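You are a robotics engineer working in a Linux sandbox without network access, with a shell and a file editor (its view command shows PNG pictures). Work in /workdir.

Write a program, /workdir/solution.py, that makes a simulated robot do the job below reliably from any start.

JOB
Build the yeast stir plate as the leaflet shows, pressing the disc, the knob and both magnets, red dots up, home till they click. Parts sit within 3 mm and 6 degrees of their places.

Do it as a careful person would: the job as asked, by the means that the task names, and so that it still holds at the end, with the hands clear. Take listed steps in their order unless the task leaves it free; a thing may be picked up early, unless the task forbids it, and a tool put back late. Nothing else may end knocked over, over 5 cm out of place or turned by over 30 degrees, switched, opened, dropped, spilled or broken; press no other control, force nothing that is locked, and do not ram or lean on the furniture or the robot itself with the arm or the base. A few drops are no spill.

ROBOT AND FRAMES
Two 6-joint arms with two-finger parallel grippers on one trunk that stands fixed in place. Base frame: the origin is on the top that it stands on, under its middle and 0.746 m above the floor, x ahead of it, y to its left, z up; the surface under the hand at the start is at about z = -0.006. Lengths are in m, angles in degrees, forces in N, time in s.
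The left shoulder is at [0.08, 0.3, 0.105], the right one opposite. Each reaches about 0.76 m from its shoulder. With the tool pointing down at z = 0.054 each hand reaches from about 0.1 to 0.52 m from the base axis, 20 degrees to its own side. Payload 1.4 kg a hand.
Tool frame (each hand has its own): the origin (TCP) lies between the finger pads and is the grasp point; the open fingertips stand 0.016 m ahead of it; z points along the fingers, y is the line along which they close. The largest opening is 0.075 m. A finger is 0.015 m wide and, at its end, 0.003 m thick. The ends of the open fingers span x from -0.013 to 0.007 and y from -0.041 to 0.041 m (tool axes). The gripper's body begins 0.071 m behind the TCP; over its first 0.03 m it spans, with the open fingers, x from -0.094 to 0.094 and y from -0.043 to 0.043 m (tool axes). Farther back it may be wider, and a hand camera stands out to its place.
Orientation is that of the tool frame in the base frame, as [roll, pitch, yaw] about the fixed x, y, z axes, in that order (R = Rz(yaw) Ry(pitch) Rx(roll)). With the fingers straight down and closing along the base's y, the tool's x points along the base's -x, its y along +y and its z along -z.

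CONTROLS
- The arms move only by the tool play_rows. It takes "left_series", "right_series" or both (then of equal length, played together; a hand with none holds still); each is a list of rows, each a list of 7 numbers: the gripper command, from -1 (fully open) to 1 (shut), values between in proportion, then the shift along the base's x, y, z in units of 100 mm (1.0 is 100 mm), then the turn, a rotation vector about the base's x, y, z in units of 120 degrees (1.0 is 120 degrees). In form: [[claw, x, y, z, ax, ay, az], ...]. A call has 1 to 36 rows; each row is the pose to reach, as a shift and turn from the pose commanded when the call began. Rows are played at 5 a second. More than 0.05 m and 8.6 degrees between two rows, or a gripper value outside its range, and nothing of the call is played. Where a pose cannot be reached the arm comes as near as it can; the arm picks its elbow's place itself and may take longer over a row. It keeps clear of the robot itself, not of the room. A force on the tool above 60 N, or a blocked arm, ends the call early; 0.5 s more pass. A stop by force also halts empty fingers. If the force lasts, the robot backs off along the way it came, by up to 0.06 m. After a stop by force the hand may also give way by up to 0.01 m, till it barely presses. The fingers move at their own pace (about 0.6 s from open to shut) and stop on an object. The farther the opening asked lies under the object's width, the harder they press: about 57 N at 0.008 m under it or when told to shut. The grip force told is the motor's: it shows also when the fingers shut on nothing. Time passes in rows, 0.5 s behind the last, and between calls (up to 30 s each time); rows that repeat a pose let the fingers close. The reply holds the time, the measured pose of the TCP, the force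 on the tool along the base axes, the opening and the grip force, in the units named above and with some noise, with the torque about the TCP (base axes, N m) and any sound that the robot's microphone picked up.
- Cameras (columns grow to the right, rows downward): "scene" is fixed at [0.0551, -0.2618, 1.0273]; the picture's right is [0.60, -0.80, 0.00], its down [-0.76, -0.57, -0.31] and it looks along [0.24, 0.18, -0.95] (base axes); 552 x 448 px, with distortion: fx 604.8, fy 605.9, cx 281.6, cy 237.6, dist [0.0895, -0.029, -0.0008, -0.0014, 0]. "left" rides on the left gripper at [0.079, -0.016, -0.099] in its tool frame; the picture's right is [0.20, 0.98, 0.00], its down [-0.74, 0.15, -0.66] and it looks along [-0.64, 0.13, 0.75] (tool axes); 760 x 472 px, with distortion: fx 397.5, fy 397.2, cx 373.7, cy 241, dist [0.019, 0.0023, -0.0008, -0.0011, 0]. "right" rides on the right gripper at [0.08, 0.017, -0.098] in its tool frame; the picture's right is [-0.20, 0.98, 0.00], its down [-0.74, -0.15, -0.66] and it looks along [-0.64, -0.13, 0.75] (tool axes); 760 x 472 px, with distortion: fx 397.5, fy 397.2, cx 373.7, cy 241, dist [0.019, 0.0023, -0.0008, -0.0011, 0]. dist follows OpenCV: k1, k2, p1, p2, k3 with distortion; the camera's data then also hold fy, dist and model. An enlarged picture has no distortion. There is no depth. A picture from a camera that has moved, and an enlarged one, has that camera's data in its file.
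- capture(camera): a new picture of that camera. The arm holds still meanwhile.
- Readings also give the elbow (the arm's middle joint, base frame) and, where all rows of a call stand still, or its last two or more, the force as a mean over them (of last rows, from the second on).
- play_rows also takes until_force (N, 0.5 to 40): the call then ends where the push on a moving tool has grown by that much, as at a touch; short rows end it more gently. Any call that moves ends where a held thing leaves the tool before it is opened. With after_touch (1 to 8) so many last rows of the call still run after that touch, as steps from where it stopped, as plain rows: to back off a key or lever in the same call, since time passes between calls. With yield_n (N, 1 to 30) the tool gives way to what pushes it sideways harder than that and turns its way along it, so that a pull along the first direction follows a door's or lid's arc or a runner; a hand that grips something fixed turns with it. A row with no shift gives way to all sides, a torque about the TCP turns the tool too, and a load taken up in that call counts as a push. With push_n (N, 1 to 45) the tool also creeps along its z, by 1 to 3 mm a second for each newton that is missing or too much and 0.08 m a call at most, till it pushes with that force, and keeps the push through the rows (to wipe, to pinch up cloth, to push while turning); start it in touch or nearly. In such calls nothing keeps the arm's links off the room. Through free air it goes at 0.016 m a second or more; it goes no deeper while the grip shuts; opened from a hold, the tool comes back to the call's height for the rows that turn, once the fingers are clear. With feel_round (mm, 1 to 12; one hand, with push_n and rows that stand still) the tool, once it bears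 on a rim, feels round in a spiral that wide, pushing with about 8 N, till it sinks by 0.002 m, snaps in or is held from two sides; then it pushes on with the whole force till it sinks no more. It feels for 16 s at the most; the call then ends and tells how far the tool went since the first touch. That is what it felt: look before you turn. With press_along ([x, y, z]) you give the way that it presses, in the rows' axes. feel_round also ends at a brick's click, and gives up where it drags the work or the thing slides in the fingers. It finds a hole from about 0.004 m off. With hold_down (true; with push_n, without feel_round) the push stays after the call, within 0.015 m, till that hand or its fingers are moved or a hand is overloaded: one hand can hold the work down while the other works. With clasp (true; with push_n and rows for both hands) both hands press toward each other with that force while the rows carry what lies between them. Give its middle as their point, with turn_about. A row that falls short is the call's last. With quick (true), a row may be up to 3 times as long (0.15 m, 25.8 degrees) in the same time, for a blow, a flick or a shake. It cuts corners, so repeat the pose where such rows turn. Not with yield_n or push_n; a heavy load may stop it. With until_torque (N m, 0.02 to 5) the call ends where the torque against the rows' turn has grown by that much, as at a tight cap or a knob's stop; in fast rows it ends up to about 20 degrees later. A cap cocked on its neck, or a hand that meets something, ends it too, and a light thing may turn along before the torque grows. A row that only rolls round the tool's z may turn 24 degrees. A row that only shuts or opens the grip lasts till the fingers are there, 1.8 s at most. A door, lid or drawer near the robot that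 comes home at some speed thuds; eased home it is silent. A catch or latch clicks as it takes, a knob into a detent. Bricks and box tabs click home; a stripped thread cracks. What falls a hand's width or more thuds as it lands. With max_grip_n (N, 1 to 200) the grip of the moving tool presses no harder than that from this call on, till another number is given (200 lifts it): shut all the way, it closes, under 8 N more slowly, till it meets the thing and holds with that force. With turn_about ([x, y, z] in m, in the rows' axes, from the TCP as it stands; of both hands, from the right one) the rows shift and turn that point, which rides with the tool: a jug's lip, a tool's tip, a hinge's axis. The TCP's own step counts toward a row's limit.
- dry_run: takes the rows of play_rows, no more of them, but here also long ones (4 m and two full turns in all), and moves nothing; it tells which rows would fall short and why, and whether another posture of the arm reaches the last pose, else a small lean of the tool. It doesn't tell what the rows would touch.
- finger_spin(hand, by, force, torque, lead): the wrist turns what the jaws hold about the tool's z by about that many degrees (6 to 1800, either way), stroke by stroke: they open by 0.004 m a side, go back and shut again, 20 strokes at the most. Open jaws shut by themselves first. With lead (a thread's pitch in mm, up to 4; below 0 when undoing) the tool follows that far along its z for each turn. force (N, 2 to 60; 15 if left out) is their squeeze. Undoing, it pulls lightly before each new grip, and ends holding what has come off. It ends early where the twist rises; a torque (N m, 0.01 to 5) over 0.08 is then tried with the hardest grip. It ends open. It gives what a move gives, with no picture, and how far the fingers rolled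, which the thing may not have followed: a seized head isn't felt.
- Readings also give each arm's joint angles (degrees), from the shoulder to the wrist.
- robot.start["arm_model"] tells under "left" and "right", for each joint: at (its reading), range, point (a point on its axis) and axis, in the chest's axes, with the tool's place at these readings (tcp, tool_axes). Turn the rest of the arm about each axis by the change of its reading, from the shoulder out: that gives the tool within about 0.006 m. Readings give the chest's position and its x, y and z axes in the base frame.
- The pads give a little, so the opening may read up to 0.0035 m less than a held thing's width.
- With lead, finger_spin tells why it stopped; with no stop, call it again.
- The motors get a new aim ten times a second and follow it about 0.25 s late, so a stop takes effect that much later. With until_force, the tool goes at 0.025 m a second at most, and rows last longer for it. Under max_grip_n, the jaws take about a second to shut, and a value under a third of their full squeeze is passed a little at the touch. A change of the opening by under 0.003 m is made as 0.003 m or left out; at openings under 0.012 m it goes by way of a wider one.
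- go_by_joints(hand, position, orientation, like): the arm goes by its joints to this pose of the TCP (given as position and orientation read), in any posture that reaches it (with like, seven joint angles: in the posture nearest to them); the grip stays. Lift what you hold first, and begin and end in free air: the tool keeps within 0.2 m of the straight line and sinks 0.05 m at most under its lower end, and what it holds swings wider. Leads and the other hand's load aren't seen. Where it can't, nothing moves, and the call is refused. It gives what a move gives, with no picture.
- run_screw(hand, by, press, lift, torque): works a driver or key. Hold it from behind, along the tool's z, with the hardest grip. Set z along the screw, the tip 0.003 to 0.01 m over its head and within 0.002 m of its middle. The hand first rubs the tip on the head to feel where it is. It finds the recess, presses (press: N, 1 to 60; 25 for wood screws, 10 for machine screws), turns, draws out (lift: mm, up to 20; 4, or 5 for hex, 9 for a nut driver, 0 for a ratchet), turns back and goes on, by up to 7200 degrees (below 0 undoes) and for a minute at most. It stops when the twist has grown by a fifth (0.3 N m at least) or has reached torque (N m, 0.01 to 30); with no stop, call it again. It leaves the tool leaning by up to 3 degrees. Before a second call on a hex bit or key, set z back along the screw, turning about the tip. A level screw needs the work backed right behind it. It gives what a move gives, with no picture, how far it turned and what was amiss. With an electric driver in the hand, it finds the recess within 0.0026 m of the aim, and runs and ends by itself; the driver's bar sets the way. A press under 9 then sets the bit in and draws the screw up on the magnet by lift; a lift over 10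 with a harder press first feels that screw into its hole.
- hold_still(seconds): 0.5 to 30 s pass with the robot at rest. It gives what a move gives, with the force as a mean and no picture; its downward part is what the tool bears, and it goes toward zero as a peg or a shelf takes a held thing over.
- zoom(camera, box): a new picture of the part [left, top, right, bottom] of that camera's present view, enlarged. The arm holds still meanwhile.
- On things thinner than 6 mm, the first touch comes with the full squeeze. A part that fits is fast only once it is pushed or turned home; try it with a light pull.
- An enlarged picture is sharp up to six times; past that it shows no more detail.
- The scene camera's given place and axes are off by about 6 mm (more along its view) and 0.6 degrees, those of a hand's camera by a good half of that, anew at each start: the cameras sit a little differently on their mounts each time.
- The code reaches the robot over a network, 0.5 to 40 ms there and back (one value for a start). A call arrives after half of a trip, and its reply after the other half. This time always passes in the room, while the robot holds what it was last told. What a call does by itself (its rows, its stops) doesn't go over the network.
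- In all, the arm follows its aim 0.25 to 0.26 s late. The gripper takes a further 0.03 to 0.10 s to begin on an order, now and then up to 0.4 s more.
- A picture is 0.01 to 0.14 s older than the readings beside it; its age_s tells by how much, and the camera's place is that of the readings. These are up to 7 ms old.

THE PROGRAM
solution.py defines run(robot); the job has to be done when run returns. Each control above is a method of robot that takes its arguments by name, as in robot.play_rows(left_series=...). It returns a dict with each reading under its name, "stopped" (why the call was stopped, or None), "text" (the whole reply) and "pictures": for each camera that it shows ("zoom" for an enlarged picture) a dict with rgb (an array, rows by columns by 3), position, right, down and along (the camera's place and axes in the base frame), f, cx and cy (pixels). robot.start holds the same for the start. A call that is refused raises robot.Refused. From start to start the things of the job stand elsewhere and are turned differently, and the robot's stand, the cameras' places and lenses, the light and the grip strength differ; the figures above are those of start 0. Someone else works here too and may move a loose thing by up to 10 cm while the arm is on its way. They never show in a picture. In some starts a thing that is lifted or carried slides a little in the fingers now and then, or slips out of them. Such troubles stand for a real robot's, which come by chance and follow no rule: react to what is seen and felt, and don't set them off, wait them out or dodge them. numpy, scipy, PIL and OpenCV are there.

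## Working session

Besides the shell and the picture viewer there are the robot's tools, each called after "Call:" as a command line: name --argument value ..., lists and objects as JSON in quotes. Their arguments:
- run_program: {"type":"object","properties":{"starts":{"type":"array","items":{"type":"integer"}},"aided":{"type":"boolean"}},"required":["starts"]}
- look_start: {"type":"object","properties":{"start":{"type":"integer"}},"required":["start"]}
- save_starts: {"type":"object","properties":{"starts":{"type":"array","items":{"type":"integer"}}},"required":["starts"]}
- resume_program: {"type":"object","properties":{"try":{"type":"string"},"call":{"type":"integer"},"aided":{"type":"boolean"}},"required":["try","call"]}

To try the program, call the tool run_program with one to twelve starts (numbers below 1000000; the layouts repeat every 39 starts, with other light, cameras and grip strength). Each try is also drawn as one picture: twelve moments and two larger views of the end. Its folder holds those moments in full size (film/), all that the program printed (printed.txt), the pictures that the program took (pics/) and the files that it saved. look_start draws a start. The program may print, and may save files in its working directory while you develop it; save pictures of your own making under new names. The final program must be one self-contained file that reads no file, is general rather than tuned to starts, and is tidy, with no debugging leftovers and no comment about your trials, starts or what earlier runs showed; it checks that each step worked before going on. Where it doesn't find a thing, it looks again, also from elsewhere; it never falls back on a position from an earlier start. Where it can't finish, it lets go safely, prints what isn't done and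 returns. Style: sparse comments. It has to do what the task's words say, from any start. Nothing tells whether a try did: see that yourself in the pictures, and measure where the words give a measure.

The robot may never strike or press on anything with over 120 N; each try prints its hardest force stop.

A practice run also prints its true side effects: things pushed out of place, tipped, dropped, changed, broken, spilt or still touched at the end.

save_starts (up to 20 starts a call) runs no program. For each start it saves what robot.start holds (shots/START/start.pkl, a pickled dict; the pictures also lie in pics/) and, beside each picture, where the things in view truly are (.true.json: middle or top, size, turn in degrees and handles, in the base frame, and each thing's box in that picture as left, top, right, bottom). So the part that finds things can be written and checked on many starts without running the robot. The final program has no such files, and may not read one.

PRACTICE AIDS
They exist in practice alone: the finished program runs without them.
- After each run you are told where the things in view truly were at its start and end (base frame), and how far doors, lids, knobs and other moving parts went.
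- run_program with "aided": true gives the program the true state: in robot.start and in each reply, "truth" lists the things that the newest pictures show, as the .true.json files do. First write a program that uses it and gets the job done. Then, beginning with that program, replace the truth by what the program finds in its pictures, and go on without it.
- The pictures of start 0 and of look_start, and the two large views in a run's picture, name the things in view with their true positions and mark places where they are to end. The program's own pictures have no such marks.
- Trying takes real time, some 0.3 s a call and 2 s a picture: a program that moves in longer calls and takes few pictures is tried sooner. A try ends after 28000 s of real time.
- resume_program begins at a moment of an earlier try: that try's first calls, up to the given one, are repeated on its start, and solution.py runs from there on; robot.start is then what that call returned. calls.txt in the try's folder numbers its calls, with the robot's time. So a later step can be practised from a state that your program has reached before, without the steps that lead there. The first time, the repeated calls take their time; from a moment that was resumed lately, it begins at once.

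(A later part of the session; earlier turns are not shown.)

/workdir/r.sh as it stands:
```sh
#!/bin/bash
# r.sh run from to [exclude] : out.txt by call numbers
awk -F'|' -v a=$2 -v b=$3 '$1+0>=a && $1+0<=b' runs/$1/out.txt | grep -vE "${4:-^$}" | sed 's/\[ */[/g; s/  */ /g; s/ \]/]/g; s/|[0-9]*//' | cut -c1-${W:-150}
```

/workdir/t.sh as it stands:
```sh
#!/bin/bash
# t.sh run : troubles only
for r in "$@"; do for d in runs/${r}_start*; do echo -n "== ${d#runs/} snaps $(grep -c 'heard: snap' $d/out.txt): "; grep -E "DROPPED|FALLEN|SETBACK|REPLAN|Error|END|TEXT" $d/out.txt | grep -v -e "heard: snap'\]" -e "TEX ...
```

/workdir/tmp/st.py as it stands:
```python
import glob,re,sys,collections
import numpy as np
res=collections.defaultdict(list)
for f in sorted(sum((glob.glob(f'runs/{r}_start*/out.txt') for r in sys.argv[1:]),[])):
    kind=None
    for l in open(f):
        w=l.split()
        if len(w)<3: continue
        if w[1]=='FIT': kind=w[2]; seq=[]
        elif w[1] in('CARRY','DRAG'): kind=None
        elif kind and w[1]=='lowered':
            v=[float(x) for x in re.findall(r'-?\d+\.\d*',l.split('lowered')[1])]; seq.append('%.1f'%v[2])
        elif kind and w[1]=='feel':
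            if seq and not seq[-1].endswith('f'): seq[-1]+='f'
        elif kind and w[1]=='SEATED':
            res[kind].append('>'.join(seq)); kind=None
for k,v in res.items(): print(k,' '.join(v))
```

Call:
run_program --starts '[20,21,22,23,24,25,26,169,170,171,172,173]'

```text
start 20: the program ran to its end; ended at 535 s after 510 calls; force stops 0; side effects: none; picture: runs/046_start20/film.png
truly, at the start (base frame, m): stir plate case middle [0.235, -0.156, 0.022], turned -82.0 degrees; speed board middle [0.285, 0.028, 0.021], turned -52.0 degrees; fan middle [0.132, 0.113, 0.009], turned -145.0 degrees; stir plate top middle [0.358, -0.415, 0.008], turned -153.0 degrees; magnet disc middle [0.289, 0.125, 0.004], turned -92.0 degrees; magnet middle [0.273, -0.284, 0.004], turned -37.0 degrees; magnet middle [0.237, 0.115, 0.004], turned 81.0 degrees; speed knob middle [0.442, -0.146, 0.007], turned -130.0 degrees; leaflet middle [0.612, -0.073, 0.136], turned -84.0 degrees; slotted block middle [0.285, 0.028, 0.006], turned -52.0 degrees; dried wort tub middle [0.573, 0.573, 0.072], turned -80.0 degrees
truly, at the end (base frame, m): stir plate case middle [0.204, -0.105, 0.022], turned -82.0 degrees; speed board middle [0.273, -0.096, 0.021], turned 98.0 degrees; fan middle [0.228, -0.101, 0.019], turned 8.0 degrees; stir plate top middle [0.227, -0.102, 0.05], turned -82.0 degrees; magnet disc middle [0.228, -0.101, 0.031], turned -83.0 degrees; magnet middle [0.23, -0.115, 0.038], turned 105.0 degrees; speed knob middle [0.139, -0.114, 0.037], turned 153.0 degrees; slotted block middle [0.284, 0.028, 0.006], turned -53.0 degrees
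The stir plate is built.

start 21: the program ran to its end; ended at 624 s after 543 calls; force stops 0; side effects: none; picture: runs/046_start21/film.png
truly, at the start (base frame, m): stir plate case middle [0.309, -0.168, 0.022], turned -49.0 degrees; speed board middle [0.301, 0.062, 0.021], turned -36.0 degrees; fan middle [0.113, -0.01, 0.008], turned 108.0 degrees; stir plate top middle [0.464, -0.34, 0.007], turned 83.0 degrees; magnet disc middle [0.192, 0.122, 0.003], turned 110.0 degrees; magnet middle [0.328, 0.149, 0.003], turned -167.0 degrees; magnet middle [0.397, -0.03, 0.003], turned 178.0 degrees; speed knob middle [0.657, -0.357, 0.006], turned 143.0 degrees; slotted block middle [0.301, 0.062, 0.005], turned -36.0 degrees; leaflet middle [0.61, -0.054, 0.137], turned -66.0 degrees
truly, at the end (base frame, m): stir plate case middle [0.309, -0.168, 0.022], turned -49.0 degrees; speed board middle [0.364, -0.122, 0.021], turned 130.0 degrees; fan middle [0.328, -0.152, 0.018], turned 131.0 degrees; stir plate top middle [0.328, -0.152, 0.05], turned 131.0 degrees; magnet disc middle [0.328, -0.152, 0.031], turned 131.0 degrees; speed knob middle [0.259, -0.211, 0.036], turned 14.0 degrees; slotted block middle [0.3, 0.062, 0.005], turned -36.0 degrees
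The stir plate is built.

start 22: the program ran to its end; ended at 657 s after 603 calls; force stops 0; side effects: none; picture: runs/046_start22/film.png
truly, at the start (base frame, m): stir plate case middle [0.321, -0.171, 0.021], turned -52.0 degrees; speed board middle [0.194, -0.013, 0.02], turned -52.0 degrees; fan middle [0.29, 0.176, 0.006], turned -154.0 degrees; stir plate top middle [0.425, -0.405, 0.005], turned -178.0 degrees; magnet disc middle [0.298, 0.024, 0.0], turned 106.0 degrees; magnet middle [0.16, -0.183, 0.0], turned -85.0 degrees; magnet middle [0.191, -0.098, 0.0], turned 15.0 degrees; speed knob middle [0.194, -0.288, 0.004], turned -179.0 degrees; leaflet middle [0.567, -0.008, 0.122], turned -37.0 degrees; slotted block middle [0.194, -0.013, 0.002], turned -52.0 degrees
truly, at the end (base frame, m): stir plate case middle [0.321, -0.171, 0.021], turned -52.0 degrees; speed board middle [0.382, -0.124, 0.02], turned -52.0 degrees; fan middle [0.342, -0.154, 0.017], turned 128.0 degrees; stir plate top middle [0.342, -0.155, 0.052], turned -141.0 degrees; magnet disc middle [0.342, -0.154, 0.03], turned -52.0 degrees; speed knob middle [0.265, -0.215, 0.037], turned 124.0 degrees; slotted block middle [0.195, -0.013, 0.002], turned -52.0 degrees
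The stir plate is built.

start 23: the program ran to its end; ended at 612 s after 552 calls; force stops 0; side effects: none; picture: runs/046_start23/film.png
truly, at the start (base frame, m): stir plate case middle [0.33, -0.169, 0.025], turned -96.0 degrees; speed board middle [0.396, 0.017, 0.024], turned -82.0 degrees; fan middle [0.462, 0.218, 0.011], turned 37.0 degrees; stir plate top middle [0.377, -0.525, 0.009], turned 96.0 degrees; magnet disc middle [0.318, 0.062, 0.005], turned -113.0 degrees; magnet middle [0.376, 0.198, 0.005], turned 115.0 degrees; magnet middle [0.394, 0.119, 0.005], turned -20.0 degrees; speed knob middle [0.245, -0.308, 0.009], turned -15.0 degrees; leaflet middle [0.584, -0.216, 0.127], turned -116.0 degrees; slotted block middle [0.396, 0.017, 0.007], turned -82.0 degrees; dried wort tub middle [0.817, 0.418, 0.07], turned -104.0 degrees
truly, at the end (base frame, m): stir plate case middle [0.33, -0.169, 0.025], turned -96.0 degrees; speed board middle [0.403, -0.178, 0.024], turned -96.0 degrees; fan middle [0.356, -0.173, 0.022], turned -6.0 degrees; stir plate top middle [0.355, -0.172, 0.055], turned 174.0 degrees; magnet disc middle [0.356, -0.173, 0.034], turned 83.0 degrees; magnet middle [0.357, -0.158, 0.042], turned -157.0 degrees; magnet middle [0.354, -0.188, 0.042], turned -140.0 degrees; speed knob middle [0.261, -0.162, 0.04], turned -122.0 degrees; leaflet middle [0.584, -0.216, 0.127], turned -116.0 degrees
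The stir plate is built.

start 24: the program ran to its end; ended at 595 s after 548 calls; force stops 0; side effects: none; picture: runs/046_start24/film.png
truly, at the start (base frame, m): stir plate case middle [0.168, -0.068, 0.018], turned 165.0 degrees; speed board middle [0.316, 0.123, 0.017], turned -109.0 degrees; fan middle [0.282, 0.288, 0.004], turned -43.0 degrees; stir plate top middle [0.305, -0.358, 0.002], turned -12.0 degrees; magnet disc middle [0.128, 0.104, -0.002], turned -42.0 degrees; magnet middle [0.446, 0.148, -0.002], turned -33.0 degrees; magnet middle [0.354, -0.163, -0.002], turned 105.0 degrees; speed knob middle [0.27, -0.166, 0.001], turned -76.0 degrees; slotted block middle [0.316, 0.123, 0.0], turned -109.0 degrees; leaflet middle [0.591, -0.059, 0.135], turned -103.0 degrees
truly, at the end (base frame, m): stir plate case middle [0.168, -0.068, 0.018], turned 165.0 degrees; stir plate top middle [0.161, -0.093, 0.048], turned 75.0 degrees; magnet middle [0.176, -0.097, 0.035], turned 165.0 degrees; speed knob middle [0.186, 0.0, 0.033], turned 85.0 degrees; slotted block middle [0.316, 0.123, 0.0], turned -109.0 degrees
The stir plate is built.

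start 25: the program ran to its end; ended at 699 s after 666 calls; force stops 0; side effects: none; picture: runs/046_start25/film.png
truly, at the start (base frame, m): stir plate case middle [0.383, -0.315, 0.023], turned -176.0 degrees; speed board middle [0.415, -0.052, 0.022], turned -52.0 degrees; fan middle [0.291, -0.171, 0.009], turned 133.0 degrees; stir plate top middle [0.532, -0.496, 0.007], turned -146.0 degrees; magnet disc middle [0.263, 0.092, 0.003], turned -132.0 degrees; magnet middle [0.407, -0.144, 0.003], turned -117.0 degrees; magnet middle [0.39, 0.024, 0.003], turned -83.0 degrees; speed knob middle [0.581, -0.332, 0.007], turned 115.0 degrees; slotted block middle [0.415, -0.052, 0.005], turned -52.0 degrees; leaflet middle [0.612, 0.017, 0.125], turned -47.0 degrees
truly, at the end (base frame, m): stir plate case middle [0.332, -0.364, 0.023], turned -175.0 degrees; speed board middle [0.338, -0.44, 0.022], turned -175.0 degrees; fan middle [0.335, -0.391, 0.02], turned -85.0 degrees; stir plate top middle [0.532, -0.496, 0.007], turned -146.0 degrees; magnet disc middle [0.335, -0.391, 0.033], turned -175.0 degrees; magnet middle [0.407, -0.144, 0.003], turned -117.0 degrees; magnet middle [0.35, -0.39, 0.041], turned -12.0 degrees; speed knob middle [0.581, -0.332, 0.007], turned 115.0 degrees; slotted block middle [0.415, -0.053, 0.005], turned -52.0 degrees
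Not done: magnet, top, knob still to be put in (no camera gets a look at the magnet).

start 26: the program ran to its end; ended at 532 s after 500 calls; force stops 0; side effects: none; picture: runs/046_start26/film.png
truly, at the start (base frame, m): stir plate case middle [0.199, -0.053, 0.014], turned -74.0 degrees; speed board middle [0.287, 0.134, 0.013], turned -101.0 degrees; fan middle [0.084, 0.144, 0.001], turned -144.0 degrees; stir plate top middle [0.283, -0.249, 0.0], turned -179.0 degrees; magnet disc middle [0.28, 0.283, -0.004], turned -24.0 degrees; magnet middle [0.436, 0.06, -0.004], turned -139.0 degrees; magnet middle [0.35, 0.05, -0.004], turned 178.0 degrees; speed knob middle [0.314, -0.35, -0.001], turned -107.0 degrees; slotted block middle [0.287, 0.134, -0.002], turned -101.0 degrees; leaflet middle [0.609, -0.187, 0.124], turned -95.0 degrees; dried wort tub middle [0.759, 0.546, 0.064], turned -99.0 degrees
truly, at the end (base frame, m): stir plate case middle [0.199, -0.053, 0.014], turned -74.0 degrees; speed board middle [0.264, -0.034, 0.013], turned 105.0 degrees; stir plate top middle [0.221, -0.047, 0.041], turned -164.0 degrees; magnet disc middle [0.221, -0.047, 0.022], turned -75.0 degrees; magnet middle [0.225, -0.06, 0.03], turned -90.0 degrees; magnet middle [0.218, -0.033, 0.03], turned -77.0 degrees; speed knob middle [0.138, -0.07, 0.028], turned -178.0 degrees; slotted block middle [0.287, 0.135, -0.002], turned -101.0 degrees
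The stir plate is built.

start 169: the program ran to its end; ended at 707 s after 666 calls; force stops 0; side effects: none; picture: runs/046_start169/film.png
truly, at the start (base frame, m): stir plate case middle [0.421, -0.159, 0.021], turned 108.0 degrees; speed board middle [0.33, -0.011, 0.02], turned -3.0 degrees; fan middle [0.132, -0.063, 0.008], turned 18.0 degrees; stir plate top middle [0.705, -0.027, 0.006], turned 137.0 degrees; magnet disc middle [0.248, -0.193, 0.003], turned 142.0 degrees; magnet middle [0.238, 0.127, 0.002], turned 70.0 degrees; magnet middle [0.42, 0.049, 0.002], turned 117.0 degrees; speed knob middle [0.521, -0.036, 0.006], turned 100.0 degrees; leaflet middle [0.59, 0.277, 0.134], turned -7.0 degrees; slotted block middle [0.33, -0.011, 0.004], turned -3.0 degrees
truly, at the end (base frame, m): stir plate case middle [0.421, -0.159, 0.021], turned 108.0 degrees; speed board middle [0.357, -0.18, 0.02], turned 108.0 degrees; fan middle [0.399, -0.167, 0.017], turned 18.0 degrees; stir plate top middle [0.399, -0.165, 0.048], turned -162.0 degrees; magnet disc middle [0.399, -0.167, 0.029], turned 108.0 degrees; magnet middle [0.394, -0.154, 0.036], turned 17.0 degrees; speed knob middle [0.482, -0.139, 0.035], turned 130.0 degrees; slotted block middle [0.33, -0.011, 0.004], turned -3.0 degrees; leaflet middle [0.59, 0.277, 0.134], turned -7.0 degrees
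The stir plate is built.

start 170: the program ran to its end; ended at 609 s after 532 calls; force stops 0; side effects: none; picture: runs/046_start170/film.png
truly, at the start (base frame, m): stir plate case middle [0.169, -0.1, 0.019], turned -74.0 degrees; speed board middle [0.366, -0.083, 0.018], turned -117.0 degrees; fan middle [0.157, 0.057, 0.006], turned -149.0 degrees; stir plate top middle [0.242, -0.333, 0.004], turned -12.0 degrees; magnet disc middle [0.369, 0.082, 0.0], turned -70.0 degrees; magnet middle [0.457, -0.042, 0.0], turned 95.0 degrees; magnet middle [0.277, 0.135, 0.0], turned -15.0 degrees; speed knob middle [0.251, -0.462, 0.004], turned -173.0 degrees; leaflet middle [0.577, -0.25, 0.131], turned -110.0 degrees; slotted block middle [0.366, -0.083, 0.002], turned -117.0 degrees
truly, at the end (base frame, m): stir plate case middle [0.17, -0.098, 0.019], turned -74.0 degrees; stir plate top middle [0.193, -0.092, 0.047], turned -164.0 degrees; magnet middle [0.197, -0.105, 0.035], turned 24.0 degrees; speed knob middle [0.107, -0.116, 0.033], turned -16.0 degrees; slotted block middle [0.367, -0.083, 0.002], turned -118.0 degrees; leaflet middle [0.577, -0.25, 0.131], turned -110.0 degrees
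The stir plate is built.

start 171: the program ran to its end; ended at 715 s after 687 calls; force stops 0; side effects: none; picture: runs/046_start171/film.png
truly, at the start (base frame, m): stir plate case middle [0.16, -0.021, 0.023], turned 153.0 degrees; speed board middle [0.353, 0.043, 0.021], turned -109.0 degrees; fan middle [0.417, -0.071, 0.009], turned 165.0 degrees; stir plate top middle [0.252, -0.263, 0.007], turned 127.0 degrees; magnet disc middle [0.251, 0.187, 0.003], turned -17.0 degrees; magnet middle [0.215, 0.121, 0.003], turned 120.0 degrees; magnet middle [0.342, -0.048, 0.003], turned -82.0 degrees; speed knob middle [0.461, -0.328, 0.007], turned 72.0 degrees; slotted block middle [0.353, 0.043, 0.005], turned -109.0 degrees; leaflet middle [0.585, -0.083, 0.123], turned -90.0 degrees; dried wort tub middle [0.73, 0.543, 0.068], turned -98.0 degrees
truly, at the end (base frame, m): stir plate case middle [0.16, -0.021, 0.023], turned 153.0 degrees; speed board middle [0.127, -0.087, 0.021], turned 154.0 degrees; fan middle [0.149, -0.044, 0.019], turned 153.0 degrees; stir plate top middle [0.149, -0.045, 0.052], turned -27.0 degrees; magnet middle [0.162, -0.051, 0.04], turned -120.0 degrees; speed knob middle [0.191, 0.04, 0.038], turned -165.0 degrees; slotted block middle [0.352, 0.043, 0.005], turned -109.0 degrees
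The stir plate is built.

start 172: the program ran to its end; ended at 547 s after 512 calls; force stops 0; side effects: none; picture: runs/046_start172/film.png
truly, at the start (base frame, m): stir plate case middle [0.255, -0.137, 0.017], turned -57.0 degrees; speed board middle [0.465, -0.059, 0.016], turned -81.0 degrees; fan middle [0.389, 0.1, 0.004], turned 172.0 degrees; stir plate top middle [0.262, -0.349, 0.002], turned 42.0 degrees; magnet disc middle [0.261, 0.096, -0.002], turned 138.0 degrees; magnet middle [0.418, -0.074, -0.002], turned -8.0 degrees; magnet middle [0.372, 0.017, -0.002], turned 3.0 degrees; speed knob middle [0.514, -0.401, 0.001], turned 111.0 degrees; slotted block middle [0.465, -0.059, 0.0], turned -81.0 degrees; leaflet middle [0.64, -0.047, 0.116], turned -83.0 degrees; dried wort tub middle [0.687, 0.532, 0.068], turned -88.0 degrees
truly, at the end (base frame, m): stir plate case middle [0.255, -0.137, 0.017], turned -57.0 degrees; speed board middle [0.318, -0.097, 0.016], turned 123.0 degrees; stir plate top middle [0.277, -0.123, 0.047], turned -57.0 degrees; magnet middle [0.269, -0.111, 0.035], turned -148.0 degrees; magnet middle [0.285, -0.136, 0.035], turned -162.0 degrees; speed knob middle [0.196, -0.174, 0.033], turned -167.0 degrees
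The stir plate is built.

start 173: the program ran to its end; ended at 551 s after 513 calls; force stops 0; side effects: none; picture: runs/046_start173/film.png
truly, at the start (base frame, m): stir plate case middle [0.33, -0.138, 0.023], turned 126.0 degrees; speed board middle [0.402, 0.06, 0.021], turned -73.0 degrees; fan middle [0.124, -0.006, 0.008], turned -9.0 degrees; stir plate top middle [0.355, -0.346, 0.007], turned -178.0 degrees; magnet disc middle [0.359, 0.155, 0.002], turned 6.0 degrees; magnet middle [0.09, 0.165, 0.002], turned -56.0 degrees; magnet middle [0.349, 0.231, 0.002], turned -110.0 degrees; speed knob middle [0.534, -0.289, 0.006], turned 105.0 degrees; slotted block middle [0.402, 0.06, 0.004], turned -73.0 degrees; leaflet middle [0.598, -0.013, 0.126], turned -79.0 degrees; dried wort tub middle [0.594, 0.618, 0.076], turned -82.0 degrees
truly, at the end (base frame, m): stir plate case middle [0.33, -0.138, 0.023], turned 126.0 degrees; speed board middle [0.268, -0.183, 0.022], turned -55.0 degrees; stir plate top middle [0.308, -0.154, 0.054], turned -54.0 degrees; magnet disc middle [0.309, -0.154, 0.032], turned -55.0 degrees; magnet middle [0.3, -0.141, 0.041], turned -101.0 degrees; speed knob middle [0.388, -0.096, 0.039], turned -96.0 degrees; slotted block middle [0.401, 0.06, 0.004], turned -73.0 degrees
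The stir plate is built.
```

```bash
cd /workdir && N=600 ./t.sh 046; python tmp/st.py 046; grep -n -E "FIT|CARRY|SETBACK|REPLAN" runs/046_start25/out.txt | cut -c1-120
```

```text
== 046_start169 snaps 4: 666 END cpu 59.617;
== 046_start170 snaps 4: 320 RP magnet ?;532 END cpu 59.489;
== 046_start171 snaps 4: 462 SB case is not clearly seen;687 END cpu 56.34;
== 046_start172 snaps 4: 512 END cpu 52.262;
== 046_start173 snaps 4: 262 TEXT ["left OOR: row 4 (row 4: arm would meet robot's body; short by 0.007 m and 9.0 d;262 SB robot itself is in way;513 END cpu 51.014;
== 046_start20 snaps 4: 510 END cpu 54.182;
== 046_start21 snaps 4: 302 SB magnet is not in fingers;543 END cpu 54.681;
== 046_start22 snaps 4: 129 TEXT ['right OOR: row 2 (row 2: arm would meet other arm; short by 0.006 m and 0.0 deg;129 SB robot itself is in way;603 END cpu 57.812;
== 046_start23 snaps 4: 552 END cpu 53.137;
== 046_start24 snaps 4: 421 SB knob ?;548 END cpu 54.837;
== 046_start25 snaps 2: 159 TEXT ['stopped in row 13 (right hand): held thing left tool; commanded pose is now mea;159 SB arm was stopped on its way;167 FALLEN fan 0.657 532.298 0.747 0.197;295 SB no camera gets a look at magnet;322 SB no camera gets a look at magnet;377 RP magnet ?;440 TEXT ['the left forearm leant on something, up to 10 N'];483 SB no camera gets a look at magnet;510 SB no camera gets a look at magnet;537 SB no camera gets a look at magnet;564 SB no camera gets a look at magnet;591 SB no camera gets a look at magnet;618 SB no camera gets a look at magnet;645 SB no camera gets a look at magnet;666 EN
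== 046_start26 snaps 4: 500 END cpu 50.601;
board -0.7 -0.8 -1.0 -1.1 -0.2 0.0 -0.7 0.3 -0.8 -1.0 -1.0 -0.7
fan -0.2 0.5 -0.1 0.4 -0.5 -0.1 0.2 0.1 0.1 -0.1 -0.6 -0.4
disc -0.6 -0.4 0.8 0.3 -1.6 -1.1 -0.4 0.0 0.6 -0.1 -0.4 -0.0
magnet -0.8 3.5f>-1.4 -0.7 0.0 -0.3 -1.3 0.3 1.0 -0.9 -0.7 -0.2 -1.5 -1.4 -0.7 0.1 -0.7 -0.6 -0.7 0.6 0.0 -0.8 -1.6 -1.0
top 0.2 1.0 8.3f>5.5>7.7f>5.0>2.2 1.7 1.1 1.1 0.9 0.6 0.4 0.8 0.9
knob -0.3 0.9 -0.5 -0.7 -0.8 -0.2 -0.0 0.1 -0.5 0.7 0.5
257:71|133 FIT board right 1.188 -0.0
301:147|202 FIT fan right 0.891 -0.0
310:159|220 SETBACK the arm was stopped on its way
326:177|264 FIT fan right 0.912 -0.0
373:240|324 FIT disc right 1.365 -0.0
431:295|376 SETBACK no camera gets a look at the magnet
467:322|395 SETBACK no camera gets a look at the magnet
576:377|461 REPLAN the magnet is not where it was
647:409|503 CARRY magnet left 1.651 [ 0.28 -0.    0.  ]
674:439|537 FIT magnet right 1.176 -0.0
716:483|584 SETBACK no camera gets a look at the magnet
750:510|599 SETBACK no camera gets a look at the magnet
784:537|617 SETBACK no camera gets a look at the magnet
819:564|635 SETBACK no camera gets a look at the magnet
854:591|653 SETBACK no camera gets a look at the magnet
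888:618|671 SETBACK no camera gets a look at the magnet
922:645|689 SETBACK no camera gets a look at the magnet
```

View /workdir/runs/046_start25/film.png

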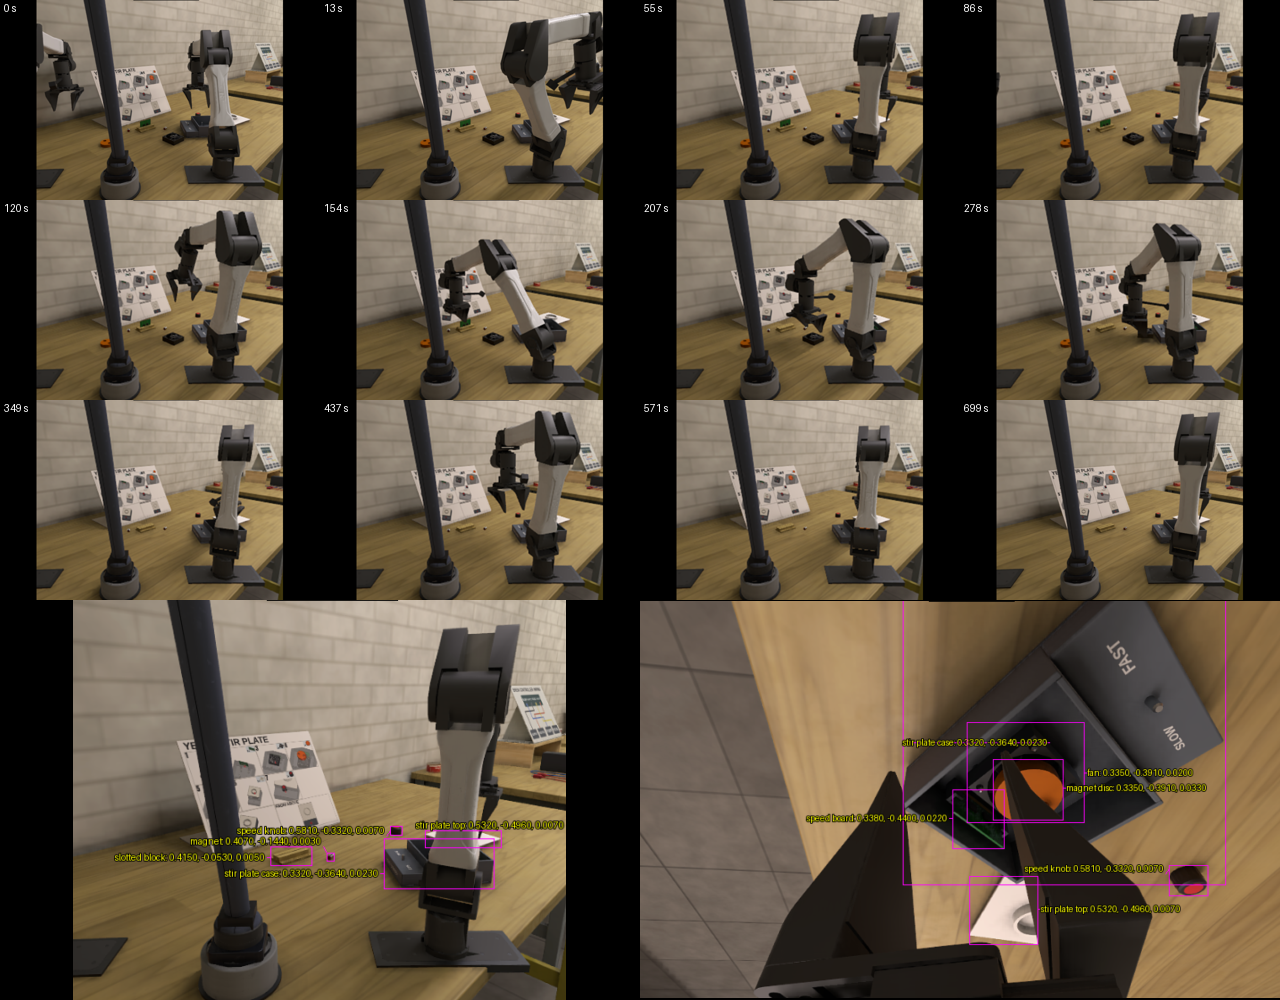

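```bash
cd /workdir && W=200 ./r.sh 046_start25 0 70 "low |fit f|arrived" | grep -E "leaflet|state|magnet f" | head -24; echo ...; W=200 ./r.sh 046_start25 290 512 "low |fit f|held|press|register" | awk '!/magnet f/ || !s[$4 $5]++' | cut -c1-190 | head -90
```

```text
0 leaflet scene [0.62 0.44 -2.7 0.4] 0.613
3 leaflet scene [0.53 0.48 -2.65 0.42] 0.613
15 leaflet scene [0.24 -0.46 -3.55 0.43] 0.621
15 state s=1.058 z=-1.2 case:- top:- fan@292,-171 block@419,-51 board@419,-51 disc@264,92 knob:- magnet:- magnet:-
16 leaflet scene [0.23 -0.45 -3.55 0.42] 0.619
19 magnet f023 [0.72 0.13] k 28 0.63 rival 0.01 lying 0.63 up 0.47
19 magnet f024 [0.51 0.04] k 36 0.49 rival 0.06 lying 0.39 up 0.49
19 magnet f025 [0.72 0.16] k 30 0.94 rival 0.00 lying 0.94 up 0.55
19 state s=1.052 z=0.3 case:- top:- fan@288,-170 block@413,-51 board@413,-51 disc@259,92 knob:- magnet@733,134 magnet@735,169
21 state s=1.047 z=1.7 case:- top:- fan@285,-170 block@410,-51 board@410,-51 disc@257,91 knob:- magnet@730,133 magnet@732,169
23 state s=1.048 z=1.3 case:- top:- fan@286,-170 block@411,-51 board@411,-51 disc@257,91 knob:- magnet@728,133 magnet@730,168
25 state s=1.047 z=2.1 case:- top:- fan?@285,-170 block@410,-51 board@410,-51 disc@256,91 knob:- magnet@725,132 magnet@727,167
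30 state s=1.044 z=2.3 case:- top:- fan?@283,-170 block@408,-52 board@408,-52 disc@255,90 knob:- magnet@723,130 magnet@725,164
32 magnet f062 [0.72 0.13] k 19 0.67 rival 0.67 lying 0.67 up 0.38
32 magnet f063 [0.72 0.16] k 33 0.72 rival 0.63 lying 0.72 up 0.53
32 state s=1.043 z=2.4 case:- top:- fan@282,-170 block@407,-53 board@407,-53 disc@255,89 knob:- magnet@778,147 magnet@740,175
34 state s=1.045 z=1.6 case:- top:- fan@283,-171 block@408,-53 board@408,-53 disc@256,90 knob:- magnet@779,148 magnet@742,176
36 state s=1.044 z=2.0 case:- top:- fan@282,-171 block@407,-53 board@407,-53 disc@255,89 knob:- magnet@778,147 magnet@740,175
48 magnet f090 [0.78 0.15] k 19 0.55 rival 0.49 lying 0.55 up 0.30
48 magnet f091 [0.74 0.18] k 1 0.44 rival 0.39 lying 0.44 up 0.25
48 state s=1.045 z=1.6 case:- top:- fan@283,-172 block@407,-54 board@407,-54 disc@255,89 knob@575,-334 magnet?@779,147 magnet?@741,175
50 state s=1.045 z=1.6 case:- top:- fan@283,-172 block@407,-54 board@407,-54 disc@255,89 knob@575,-334 magnet?@779,147 magnet?@741,175
52 state s=1.045 z=1.6 case:- top:- fan@283,-172 block@407,-54 board@407,-54 disc@255,89 knob@575,-334 magnet?@779,147 magnet?@741,175
54 magnet f119 [0.85 0.07] k 26 0.64 rival 0.00 lying 0.64 up 0.46
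...
290 arrived left [-3.07 1.62 -0.9] [0.05 0.3 0.21]
291 state s=1.048 z=1.9 case@316,-372 top:- fan@318,-398 block@406,-59 board@322,-447 disc@318,-398 knob@568,-342 magnet?@861,54 magnet?@741,164
292 arrived left [-1.58 1.23 0.27] [0.2 0.25 0.05]
293 state s=1.048 z=1.9 case@316,-372 top:- fan@318,-398 block@406,-59 board@322,-447 disc@318,-398 knob@568,-342 magnet?@861,54 magnet?@741,164
294 arrived left [0.37 0.13 0.97] [0.11 0.15 0.17]
295 magnet f238 [0.86 0.06] k 26 0.68 rival 0.00 lying 0.68 up 0.45
295 magnet f239 [0.84 0.03] k 21 0.66 rival 0.21 lying 0.66 up 0.37
295 state s=1.048 z=1.8 case@316,-372 top:- fan@318,-398 block@406,-59 board@322,-448 disc@318,-398 knob@568,-342 magnet@867,53 magnet@846,23
295 SETBACK no camera gets a look at the magnet
298 arrived left [-0.8 0.65 0.13] [0.29 -0.02 -0.04]
307 magnet f242 [0.87 0.05] k 18 0.53 rival 0.52 lying 0.53 up 0.30
307 magnet f243 [0.85 0.02] k 18 0.46 rival 0.41 lying 0.46 up 0.28
307 state s=1.048 z=1.8 case@316,-372 top:- fan@318,-398 block@406,-59 board@322,-448 disc@318,-398 knob@568,-342 magnet?@867,53 magnet?@846,23
316 state s=1.048 z=1.9 case@316,-372 top:- fan@318,-398 block@406,-59 board@322,-448 disc@318,-398 knob@568,-342 magnet?@867,53 magnet?@846,23
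317 arrived left [-1.89 0.72 -0.99] [0.02 0.35 0.1]
318 state s=1.048 z=1.9 case@316,-372 top:- fan@318,-398 block@406,-59 board@322,-448 disc@318,-398 knob@568,-342 magnet?@867,53 magnet?@846,23
319 arrived left [-2.7 0.58 -0.31] [-0.12 0.07 0.11]
320 state s=1.048 z=1.9 case@316,-372 top:- fan@318,-398 block@406,-59 board@322,-448 disc@318,-398 knob@568,-342 magnet?@867,53 magnet?@846,23
321 arrived left [-2.2 1.05 -0.21] [0.07 -0. 0.19]
322 magnet f259 [0.86 0.05] k 26 0.67 rival 0.00 lying 0.67 up 0.44
322 magnet f260 [0.85 0.03] k 21 0.76 rival 0.16 lying 0.76 up 0.36
322 state s=1.048 z=1.8 case@316,-372 top:- fan@318,-398 block@406,-59 board@322,-448 disc@318,-398 knob@568,-342 magnet@876,51 magnet@854,20
322 SETBACK no camera gets a look at the magnet
325 arrived left [0.01 -0.27 -0.45] [0.21 -0.24 -0.04]
334 magnet f263 [0.88 0.05] k 18 0.53 rival 0.52 lying 0.53 up 0.31
334 state s=1.048 z=1.9 case@316,-372 top:- fan@318,-398 block@406,-59 board@322,-448 disc@318,-398 knob@568,-342 magnet?@876,51 magnet?@854,20
343 state s=1.048 z=1.9 case@316,-372 top:- fan@318,-398 block@406,-59 board@322,-448 disc@318,-398 knob@568,-342 magnet?@876,51 magnet?@854,20
344 arrived left [-2.95 -0.68 -2.18] [-0.11 0.39 0.36]
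345 state s=1.048 z=1.9 case@316,-372 top:- fan@318,-398 block@406,-59 board@322,-448 disc@318,-398 knob@568,-342 magnet?@876,51 magnet?@854,20
346 arrived left [-3.55 0.55 -1.58] [0.15 0.1 0.23]
347 state s=1.048 z=1.9 case@316,-372 top:- fan@318,-398 block@406,-59 board@322,-448 disc@318,-398 knob@568,-342 magnet?@876,51 magnet?@854,20
348 arrived left [0.42 1.7 -2.68] [0.32 -0. 0.28]
349 state s=1.048 z=1.8 case@316,-372 top:- fan@318,-398 block@406,-59 board@322,-448 disc@318,-398 knob@568,-342 magnet@889,50 magnet?@853,20
350 arrived left [-0.06 1.95 1.24] [0.36 -0.19 0.23]
351 state s=1.048 z=1.8 case@316,-372 top:- fan@318,-398 block@406,-59 board@322,-448 disc@318,-398 knob@568,-342 magnet@889,50 magnet?@853,20
352 arrived left [-1.37 -0.79 0.26] [0.36 -0.07 0.11]
353 state s=1.048 z=1.8 case@316,-372 top:- fan@318,-398 block@406,-59 board@322,-448 disc@318,-398 knob@568,-342 magnet@889,50 magnet?@853,20
354 arrived left [-1.02 -0.99 -0.04] [0.3 0.21 0.01]
355 state s=1.048 z=1.8 case@316,-372 top:- fan@318,-398 block@406,-59 board@322,-448 disc@318,-398 knob@568,-342 magnet@889,50 magnet?@853,20
356 arrived left [-0.47 -0.32 1.06] [0.26 0.1 -0.17]
357 arrived right [-0.24 0.41 -1.16] [0.13 0.2 -0.05]
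358 state s=1.048 z=1.9 case@316,-372 top:- fan@318,-398 block@406,-59 board@322,-447 disc@318,-398 knob@568,-342 magnet@889,50 magnet?@853,20
359 arrived right [0.15 -1.31 -0.2] [0.14 0. -0.27]
360 state s=1.048 z=1.8 case@316,-372 top:- fan@318,-398 block@406,-59 board@321,-447 disc@318,-398 knob@567,-342 magnet@889,50 magnet?@853,19
361 arrived right [0.09 0.3 0.11] [0.06 0.13 -0.27]
362 state s=1.048 z=1.8 case@316,-372 top:- fan@318,-398 block@405,-59 board@321,-447 disc@318,-398 knob@567,-342 magnet@889,49 magnet?@852,19
363 arrived right [0.54 0.5 -0.55] [0.09 0.09 -0.29]
364 state s=1.048 z=1.8 case@316,-372 top:- fan@318,-398 block@405,-59 board@321,-447 disc@318,-398 knob@567,-342 magnet@889,49 magnet?@852,19
365 arrived right [0.43 -0.81 -2.2] [0.03 -0. 0.51]
366 state s=1.048 z=1.8 case@316,-372 top:- fan@318,-398 block@405,-59 board@322,-447 disc@318,-398 knob@567,-342 magnet@889,49 magnet?@852,19
367 arrived right [0.81 -0.38 -0.62] [-0.08 0.26 0.51]
368 state s=1.048 z=1.6 case@316,-372 top:- fan@318,-398 block@405,-59 board@321,-447 disc@318,-398 knob@567,-342 magnet@889,49 magnet?@853,19
369 arrived right [1.19 -0.13 -1.36] [-0.19 0. -0.3]
370 magnet f306 [0.09 0.41] k 26 0.76 rival 0.64 lying 0.76 up 0.32
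370 state s=1.048 z=1.6 case@316,-372 top:- fan@318,-398 block@405,-59 board@321,-447 disc@318,-398 knob@567,-342 magnet@889,49 magnet@87,416
371 arrived right [2.44 -0.49 0.39] [0.02 -0.39 0.31]
372 arrived left [0.74 -0.57 0.4] [0.1 -0.23 0.26]
373 magnet f307 [0.09 0.42] k 24 0.68 rival 0.63 lying 0.68 up 0.24
374 arrived left [-1.11 1.88 -0.32] [0.21 0.2 -0.15]
375 magnet f311 [0.07 0.4] k 27 0.54 rival 0.48 lying 0.54 up 0.20
377 state s=1.048 z=1.6 case@316,-372 top:- fan@318,-398 block@405,-59 board@321,-447 disc@318,-398 knob@567,-342 magnet@889,49 magnet?@65,404
377 REPLAN the magnet is not where it was
378 arrived left [-0.73 -0.62 0.01] [0.03 0.04 0.17]
387 magnet f321 [0.89 0.05] k 21 0.49 rival 0.39 lying 0.49 up 0.31
387 state s=1.048 z=1.6 case@316,-372 top:- fan@318,-398 block@405,-59 board@321,-447 disc@318,-398 knob@567,-342 magnet?@889,49 magnet?@65,403
388 arrived left [-2.06 -0.75 -0.77] [-0.05 0.46 0.3]
389 state s=1.048 z=1.6 case@316,-372 top:- fan@318,-398 block@405,-59 board@321,-447 disc@318,-398 knob@567,-342 magnet?@889,49 magnet?@65,403
390 arrived left [-1.21 0.58 0.21] [0.07 0.16 0.09]
391 state s=1.048 z=1.6 case@316,-372 top:- fan@318,-398 block@405,-59 board@321,-447 disc@318,-398 knob@567,-342 magnet?@889,49 magnet?@65,403
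392 arrived left [-1.98 0. 1.41] [-0.29 -0.32 0.19]
393 state s=1.048 z=1.6 case@316,-372 top:- fan@318,-398 block@405,-59 board@321,-447 disc@318,-398 knob@567,-342 magnet@871,52 magnet?@65,404
394 arrived left [0.95 2.03 0.18] [0.06 -0.26 0.36]
395 state s=1.048 z=1.6 case@316,-372 top:- fan@318,-398 block@405,-59 board@321,-447 disc@318,-398 knob@567,-342 magnet@871,52 magnet?@65,404
396 arrived left [-1.06 -1.14 -0.2] [0.11 -0.19 -0.05]
397 state s=1.048 z=1.6 case@316,-372 top:- fan@318,-398 block@405,-59 board@321,-447 disc@318,-398 knob@567,-342 magnet@871,52 magnet?@65,404
398 arrived left [-1.31 -0.17 -1.] [0.39 0.03 -0.26]
399 state s=1.048 z=1.6 case@316,-372 top:- fan@318,-398 block@405,-59 board@321,-447 disc@318,-398 knob@567,-342 magnet@871,52 magnet?@65,404
400 arrived left [0.88 -1.12 1.4] [0.32 0.17 -0.24]
401 arrived right [1.09 0.04 -1.39] [0.34 0.41 -0.14]
402 state s=1.048 z=1.6 case@316,-372 top:- fan@318,-398 block@405,-59 board@321,-447 disc@318,-398 knob@567,-342 magnet@871,52 magnet?@65,403
403 arrived right [3.16 -1.07 -0.58] [0.11 0.2 -0.39]
404 state s=1.048 z=1.6 case@316,-372 top:- fan@318,-398 block@405,-59 board@321,-447 disc@318,-398 knob@567,-342 magnet@871,52 magnet?@65,403
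405 arrived right [1.22 -0.16 0.33] [0.15 0.08 -0.38]
406 magnet f351 [0.39 0.02] k 26 0.77 rival 0.68 lying 0.77 up 0.30
406 state s=1.048 z=1.5 case@316,-372 top:- fan@318,-398 block@405,-59 board@321,-447 disc@318,-398 knob@567,-342 magnet@871,52 magnet@385,20
407 arrived right [0.75 -1.92 0.34] [-0.25 0.12 0.47]
408 arrived left [-1.86 1.2 1.12] [0.17 -0.02 0.04]
409 transfer magnet 4 25 0.296
409 CARRY magnet left 1.651 [0.28 -0. 0.]
410 arrived left [-0.02 0.59 0.12] [0.37 0.22 0.11]
```

```bash
cd /workdir && sed -n '/def likelihood/,$p' src/j_bench.py | grep -v '#D$'; cat src/g_leaflet.py | sed -n '/^class/,$p'
```

```text
        def likelihood(T):
            return self.dot_shown(view, T) + (0.25 * T[:3, 2] @ magnet.T[:3, 2] if known else 0)

        k, lying = int(scores.argmax()), int(scores[:36].argmax())
        fit = by_colour(k)
        if view.focal[0] * MM > 3.5 * norm(middle - view.T[:3, 3]):
            starts = [(by_colour(j).T, j, 0.72) for j in (lying, (lying + 18) % 36, 36, 37)
                      if scores[j] > max(scores[k] - 0.2, 0.35)]
            if known and magnet.end_seen:
                starts.append((magnet.T, int(np.argmax([T[:3, 2] @ magnet.T[:3, 2] for T in poses])), 0.6))
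            outlines = [(self.outline_magnet(view, magnet, T, rays[j]), j, needed) for T, j, needed in starts]
            fit, k = max([(outline, j) for outline, j, needed in outlines if outline.score > needed], default=(fit, k),
                         key=lambda pair: pair[0].score + scores[pair[1]] / 2)
        if fit.score and k < 36 and likelihood(reversed_pose(fit.T)) > likelihood(fit.T):
            fit = self.outline_magnet(view, magnet, reversed_pose(fit.T), rays[k])
        if scores[k] < least and not fit.score:
            return None
        if not known or fit.T[:3, 2] @ magnet.T[:3, 2] < 0.9 or norm(gap(fit.T, magnet.T)[0]) > 7 * MM:
            magnet.stand(fit.T, rests[k][0])
            magnet.end_seen = False
        if fit.score > 0:
            magnet.end_seen |= self.dot_shown(view, fit.T) > min(self.dot_shown(view, reversed_pose(fit.T)), 0)
        return self.accept(view, magnet, fit)

    def outline_magnet(self, view, magnet, T, ray):
        """Refines a magnet's pose by its edges, which also tell its distance."""
        turns = (0, -9, 9) if abs(T[2, 2]) < 0.5 else (0,)
        stiffness = leeway(1, np.array([0.7, 0.7, 1 + turns[-1]]))
        stiffness[:3, :3] = np.linalg.inv(np.eye(3) * (2 * MM) ** 2 + np.outer(ray, ray) * (3 * MM / ray[2]) ** 2)
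        pivot, blockers = pose(apply(T, 10 * MM * EZ)), self.blockers(view, magnet)
        fits = [fit_shape([view], magnet.shape, pivot @ spin(turn * DEG) @ inv(pivot) @ T, self.world.scale, stiffness,
                          blockers, (2, 1, 0.5)) for turn in turns]
        return max(fits, key=lambda fit: fit.score)

    def dot_shown(self, view, T):
        """1 where a magnet at that pose shows its red dot, -1 where that end is plain, 0 where it is out of sight."""
        dot = apply(T, SHAPES["magnet"].paint * self.world.scale)
        facing, uv = unit(view.T[:3, 3] - dot[0]) @ T[:3, 2], view.project(dot)[None]
        if facing > 0.15 and self.cues(view)(uv)["redness"].mean() > 0.4:
            return 1
        return -int(facing > 0.35 and sample(view.mask, uv).all())

    def discover(self, view, thing):
        """Looks for a thing all over the picture."""
        world, signs, mask = self.world, SIGNS[thing.kind], self.bare_mask(view, thing)
        cue = self.cue(view, "grey" if self.top.carrier is thing else signs.cue)
        places = blobs(view, cue, mask, world.table + signs.height * MM, *signs[2:5])
        if thing.kind == "magnet":
            a, lenience = np.arange(0, 2 * np.pi, 0.2), 0.1 * min(thing.setbacks, 2)
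            for score, place in places:
                ring = view.project(place + 17 * MM * np.c_[np.cos(a), np.sin(a)] @ view.T[:3, :2].T)[None]
                around = self.cues(view)(ring)
                crowding = np.mean(np.maximum(around["glint"], around["green"]) * (0.4 + 0.6 * sample(mask, ring)))
                tried = any(norm(place - other) < 20 * MM for other in self.no_magnets)
                if score > 0.5 - lenience and crowding < 0.2 + lenience and not tried \
                        and self.sight_magnet(view, thing, place, 8 * MM, 0.62) is not None:
                    return
            return
        if view.source == "scene":
            thing.hunches = [place for _, place in places[:2]]
        shape, blockers = self.body(thing), self.blockers(view, thing)
        centre = (shape.corners.max(0) + shape.corners.min(0)) * [0.5, 0.5, 0]
        for _, place in places[:3]:
            trial = copy.copy(world)
            spread = trial.expected_spread(view, trial.new_spot(*place[:2], 0, 50, 360), UPRIGHT)
            fit = sight(view, shape, flat_pose(*place[:2], world.table, 0), world.scale, spread, blockers,
                        (signs.core / 2 + 10) * MM + norm(centre) / 2, np.radians(signs.turns))
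            if self.convincing(view, thing, fit, blockers, 0.2) and self.share_in_sight(view, thing, fit.T) > 0.6:
                thing.stand(fit.T)
                self.accept(view, thing, fit)
                return

    def discover_fallen(self, views, thing, point):
        """Looks near the point for a thing that may lie askew, overturned or on something else."""
        world, shape = self.world, self.body(thing)
        solids = [solid for other in self.others(thing)
                  for solid in moved_solids(other.T, other.shape.solids, world.scale)]
        turns = np.radians(np.arange(0, SIGNS[thing.kind].turns.stop, 15))
        rough = sight_anyhow(views, shape, point, world.scale, turns, solids)
        fit, view = max(((fit_shape([view], shape, rough.T, world.scale, leeway(2, 1.5), solids + view.robot), view)
                         for view in views), key=lambda pair: pair[0].count)
        if rough.score > 0.45 and self.convincing(view, thing, fit, solids + view.robot, 0.2):
            rest = resized(inv(flat_pose(*fit.T[:2, 3], world.table, yaw_of(fit.T))) @ fit.T, 1 / world.scale)
            thing.stand(fit.T, UPRIGHT if rest[2, 2] > np.cos(3 * DEG) and rest[2, 3] < 4 * MM else rest)
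            self.accept(view, thing, fit)

    def loose(self):
        return [thing for thing in self.things if not thing.carrier and thing is not self.board]

    def register(self, view):
        """Brings all that a wide picture shows into the books."""
        self.learn_colours(view)
        for thing in self.loose():
            if thing.spot is not None and not (thing.missing and thing.kind == "magnet"):
                share, enough = self.share_in_sight(view, thing), 0.95 if thing.kind == "magnet" else 0.55
                if share > enough and self.confirm(view, thing) is None and share > 0.9:
                    thing.missing = True
        for thing in self.loose():
            if thing.missing:
                self.discover(view, thing)
class Fixture:
    """Something that stays put. It keeps its place in a picture as that picture's camera gets better known."""

    def __init__(self, world, view, T):
        self.world, self.camera, self.seen = world, (view.source, view.given), inv(view.T) @ T

    @property
    def T(self):
        T = self.world.camera(*self.camera) @ self.seen
        return flat_pose(*T[:2, 3], 0, yaw_of(T))


class Leaflet(Fixture):
    def __init__(self, world, view, x, y, yaw, width):
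        super().__init__(world, view, flat_pose(x, y, 0, yaw))
        self.width = width

    def corners(self):
        profile = ((0, -0.05), (0, 0.02), (LEAFLET_RUN, LEAFLET_RISE + 0.02), (LEAFLET_DEPTH, LEAFLET_RISE),
                   (LEAFLET_DEPTH, -0.05))
        return apply(self.T, self.width * np.array([(a, *p) for a in (-0.5, 0.5) for p in profile]))

    def wall(self):
        return apply(self.T, box_corners(-0.9, 0.9, self.width * LEAFLET_DEPTH, 1, -1, 1))


def find_leaflet(view, mask, table):
    """Middle of the lower edge (x, y), yaw and width of the leaflet, and how well its print matches."""
    shades = np.pad(LEAFLET_PRINT, ((0, 1), (1, 1)), constant_values=3)
    rows, columns = np.indices(shades.shape).reshape(2, -1)
    used = (rows > 8) | (columns % 21 > 0)
    up, shades = 1 - (rows[used] + 0.5) / 15, shades.ravel()[used]
    face = np.column_stack([(columns[used] - 10.5) / 20, up * LEAFLET_RUN, up * LEAFLET_RISE])
    paper = view.rgb.min(2).astype(np.float32)
    per_m = view.focal[0] / norm(view.T[:3, 3] - [0.58, 0, 0.1])

    def match(image, places, yaw, width):
        local = apply(inv(view.T) @ flat_pose(0, 0, table, yaw), face * width) + (places @ view.T[:2, :3])[:, None]
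        sampled = cv2.remap(image, view.pixels(local.astype(np.float32)).astype(np.float32), None, cv2.INTER_LINEAR)
        seen, weight = sampled[..., 0], sampled[..., 1]
        count = weight.sum(1, keepdims=True) + 1e-6
        a, b = (v - (v * weight).sum(1, keepdims=True) / count for v in (seen, shades))
        spread = np.sqrt(((a * a + 30) * weight).sum(1) * (b * b * weight).sum(1)) + 1e-6
        return (a * b * weight).sum(1) / spread * np.minimum(count[:, 0] / 150, 1) ** 0.5

    coarse, fine = (np.dstack([cv2.GaussianBlur(paper, (0, 0), blur * per_m), mask]) for blur in (9 * MM, 5 * MM))
    places = level_shifts(0.5, 0.018)[:, :2] * [1, 1.1] + [0.45, 0]
    places = places[(places[:, 0] > 0.2) & (places[:, 0] < 0.8)]
    guesses = []
    for yaw in np.radians(np.arange(-210, 31, 6)):
        scores = match(coarse, places, yaw, 0.415)
        guesses.append((scores.max(), *places[scores.argmax()], yaw, 0.415))

    def misfit(v):
        return -match(fine, v[None, :2], v[2], v[3])[0] + 10 * (v[3] - 0.415) ** 2

    steps = np.vstack([np.zeros(4), np.diag([0.01, 0.01, 0.05, 0.015])])
    best = min((optimize.minimize(misfit, guess[1:], method="Nelder-Mead", options=dict(
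        initial_simplex=guess[1:] + steps, xatol=1e-3, fatol=1e-3)) for guess in sorted(guesses)[-6:]),
        key=lambda result: result.fun)
    return best.x, -best.fun
```

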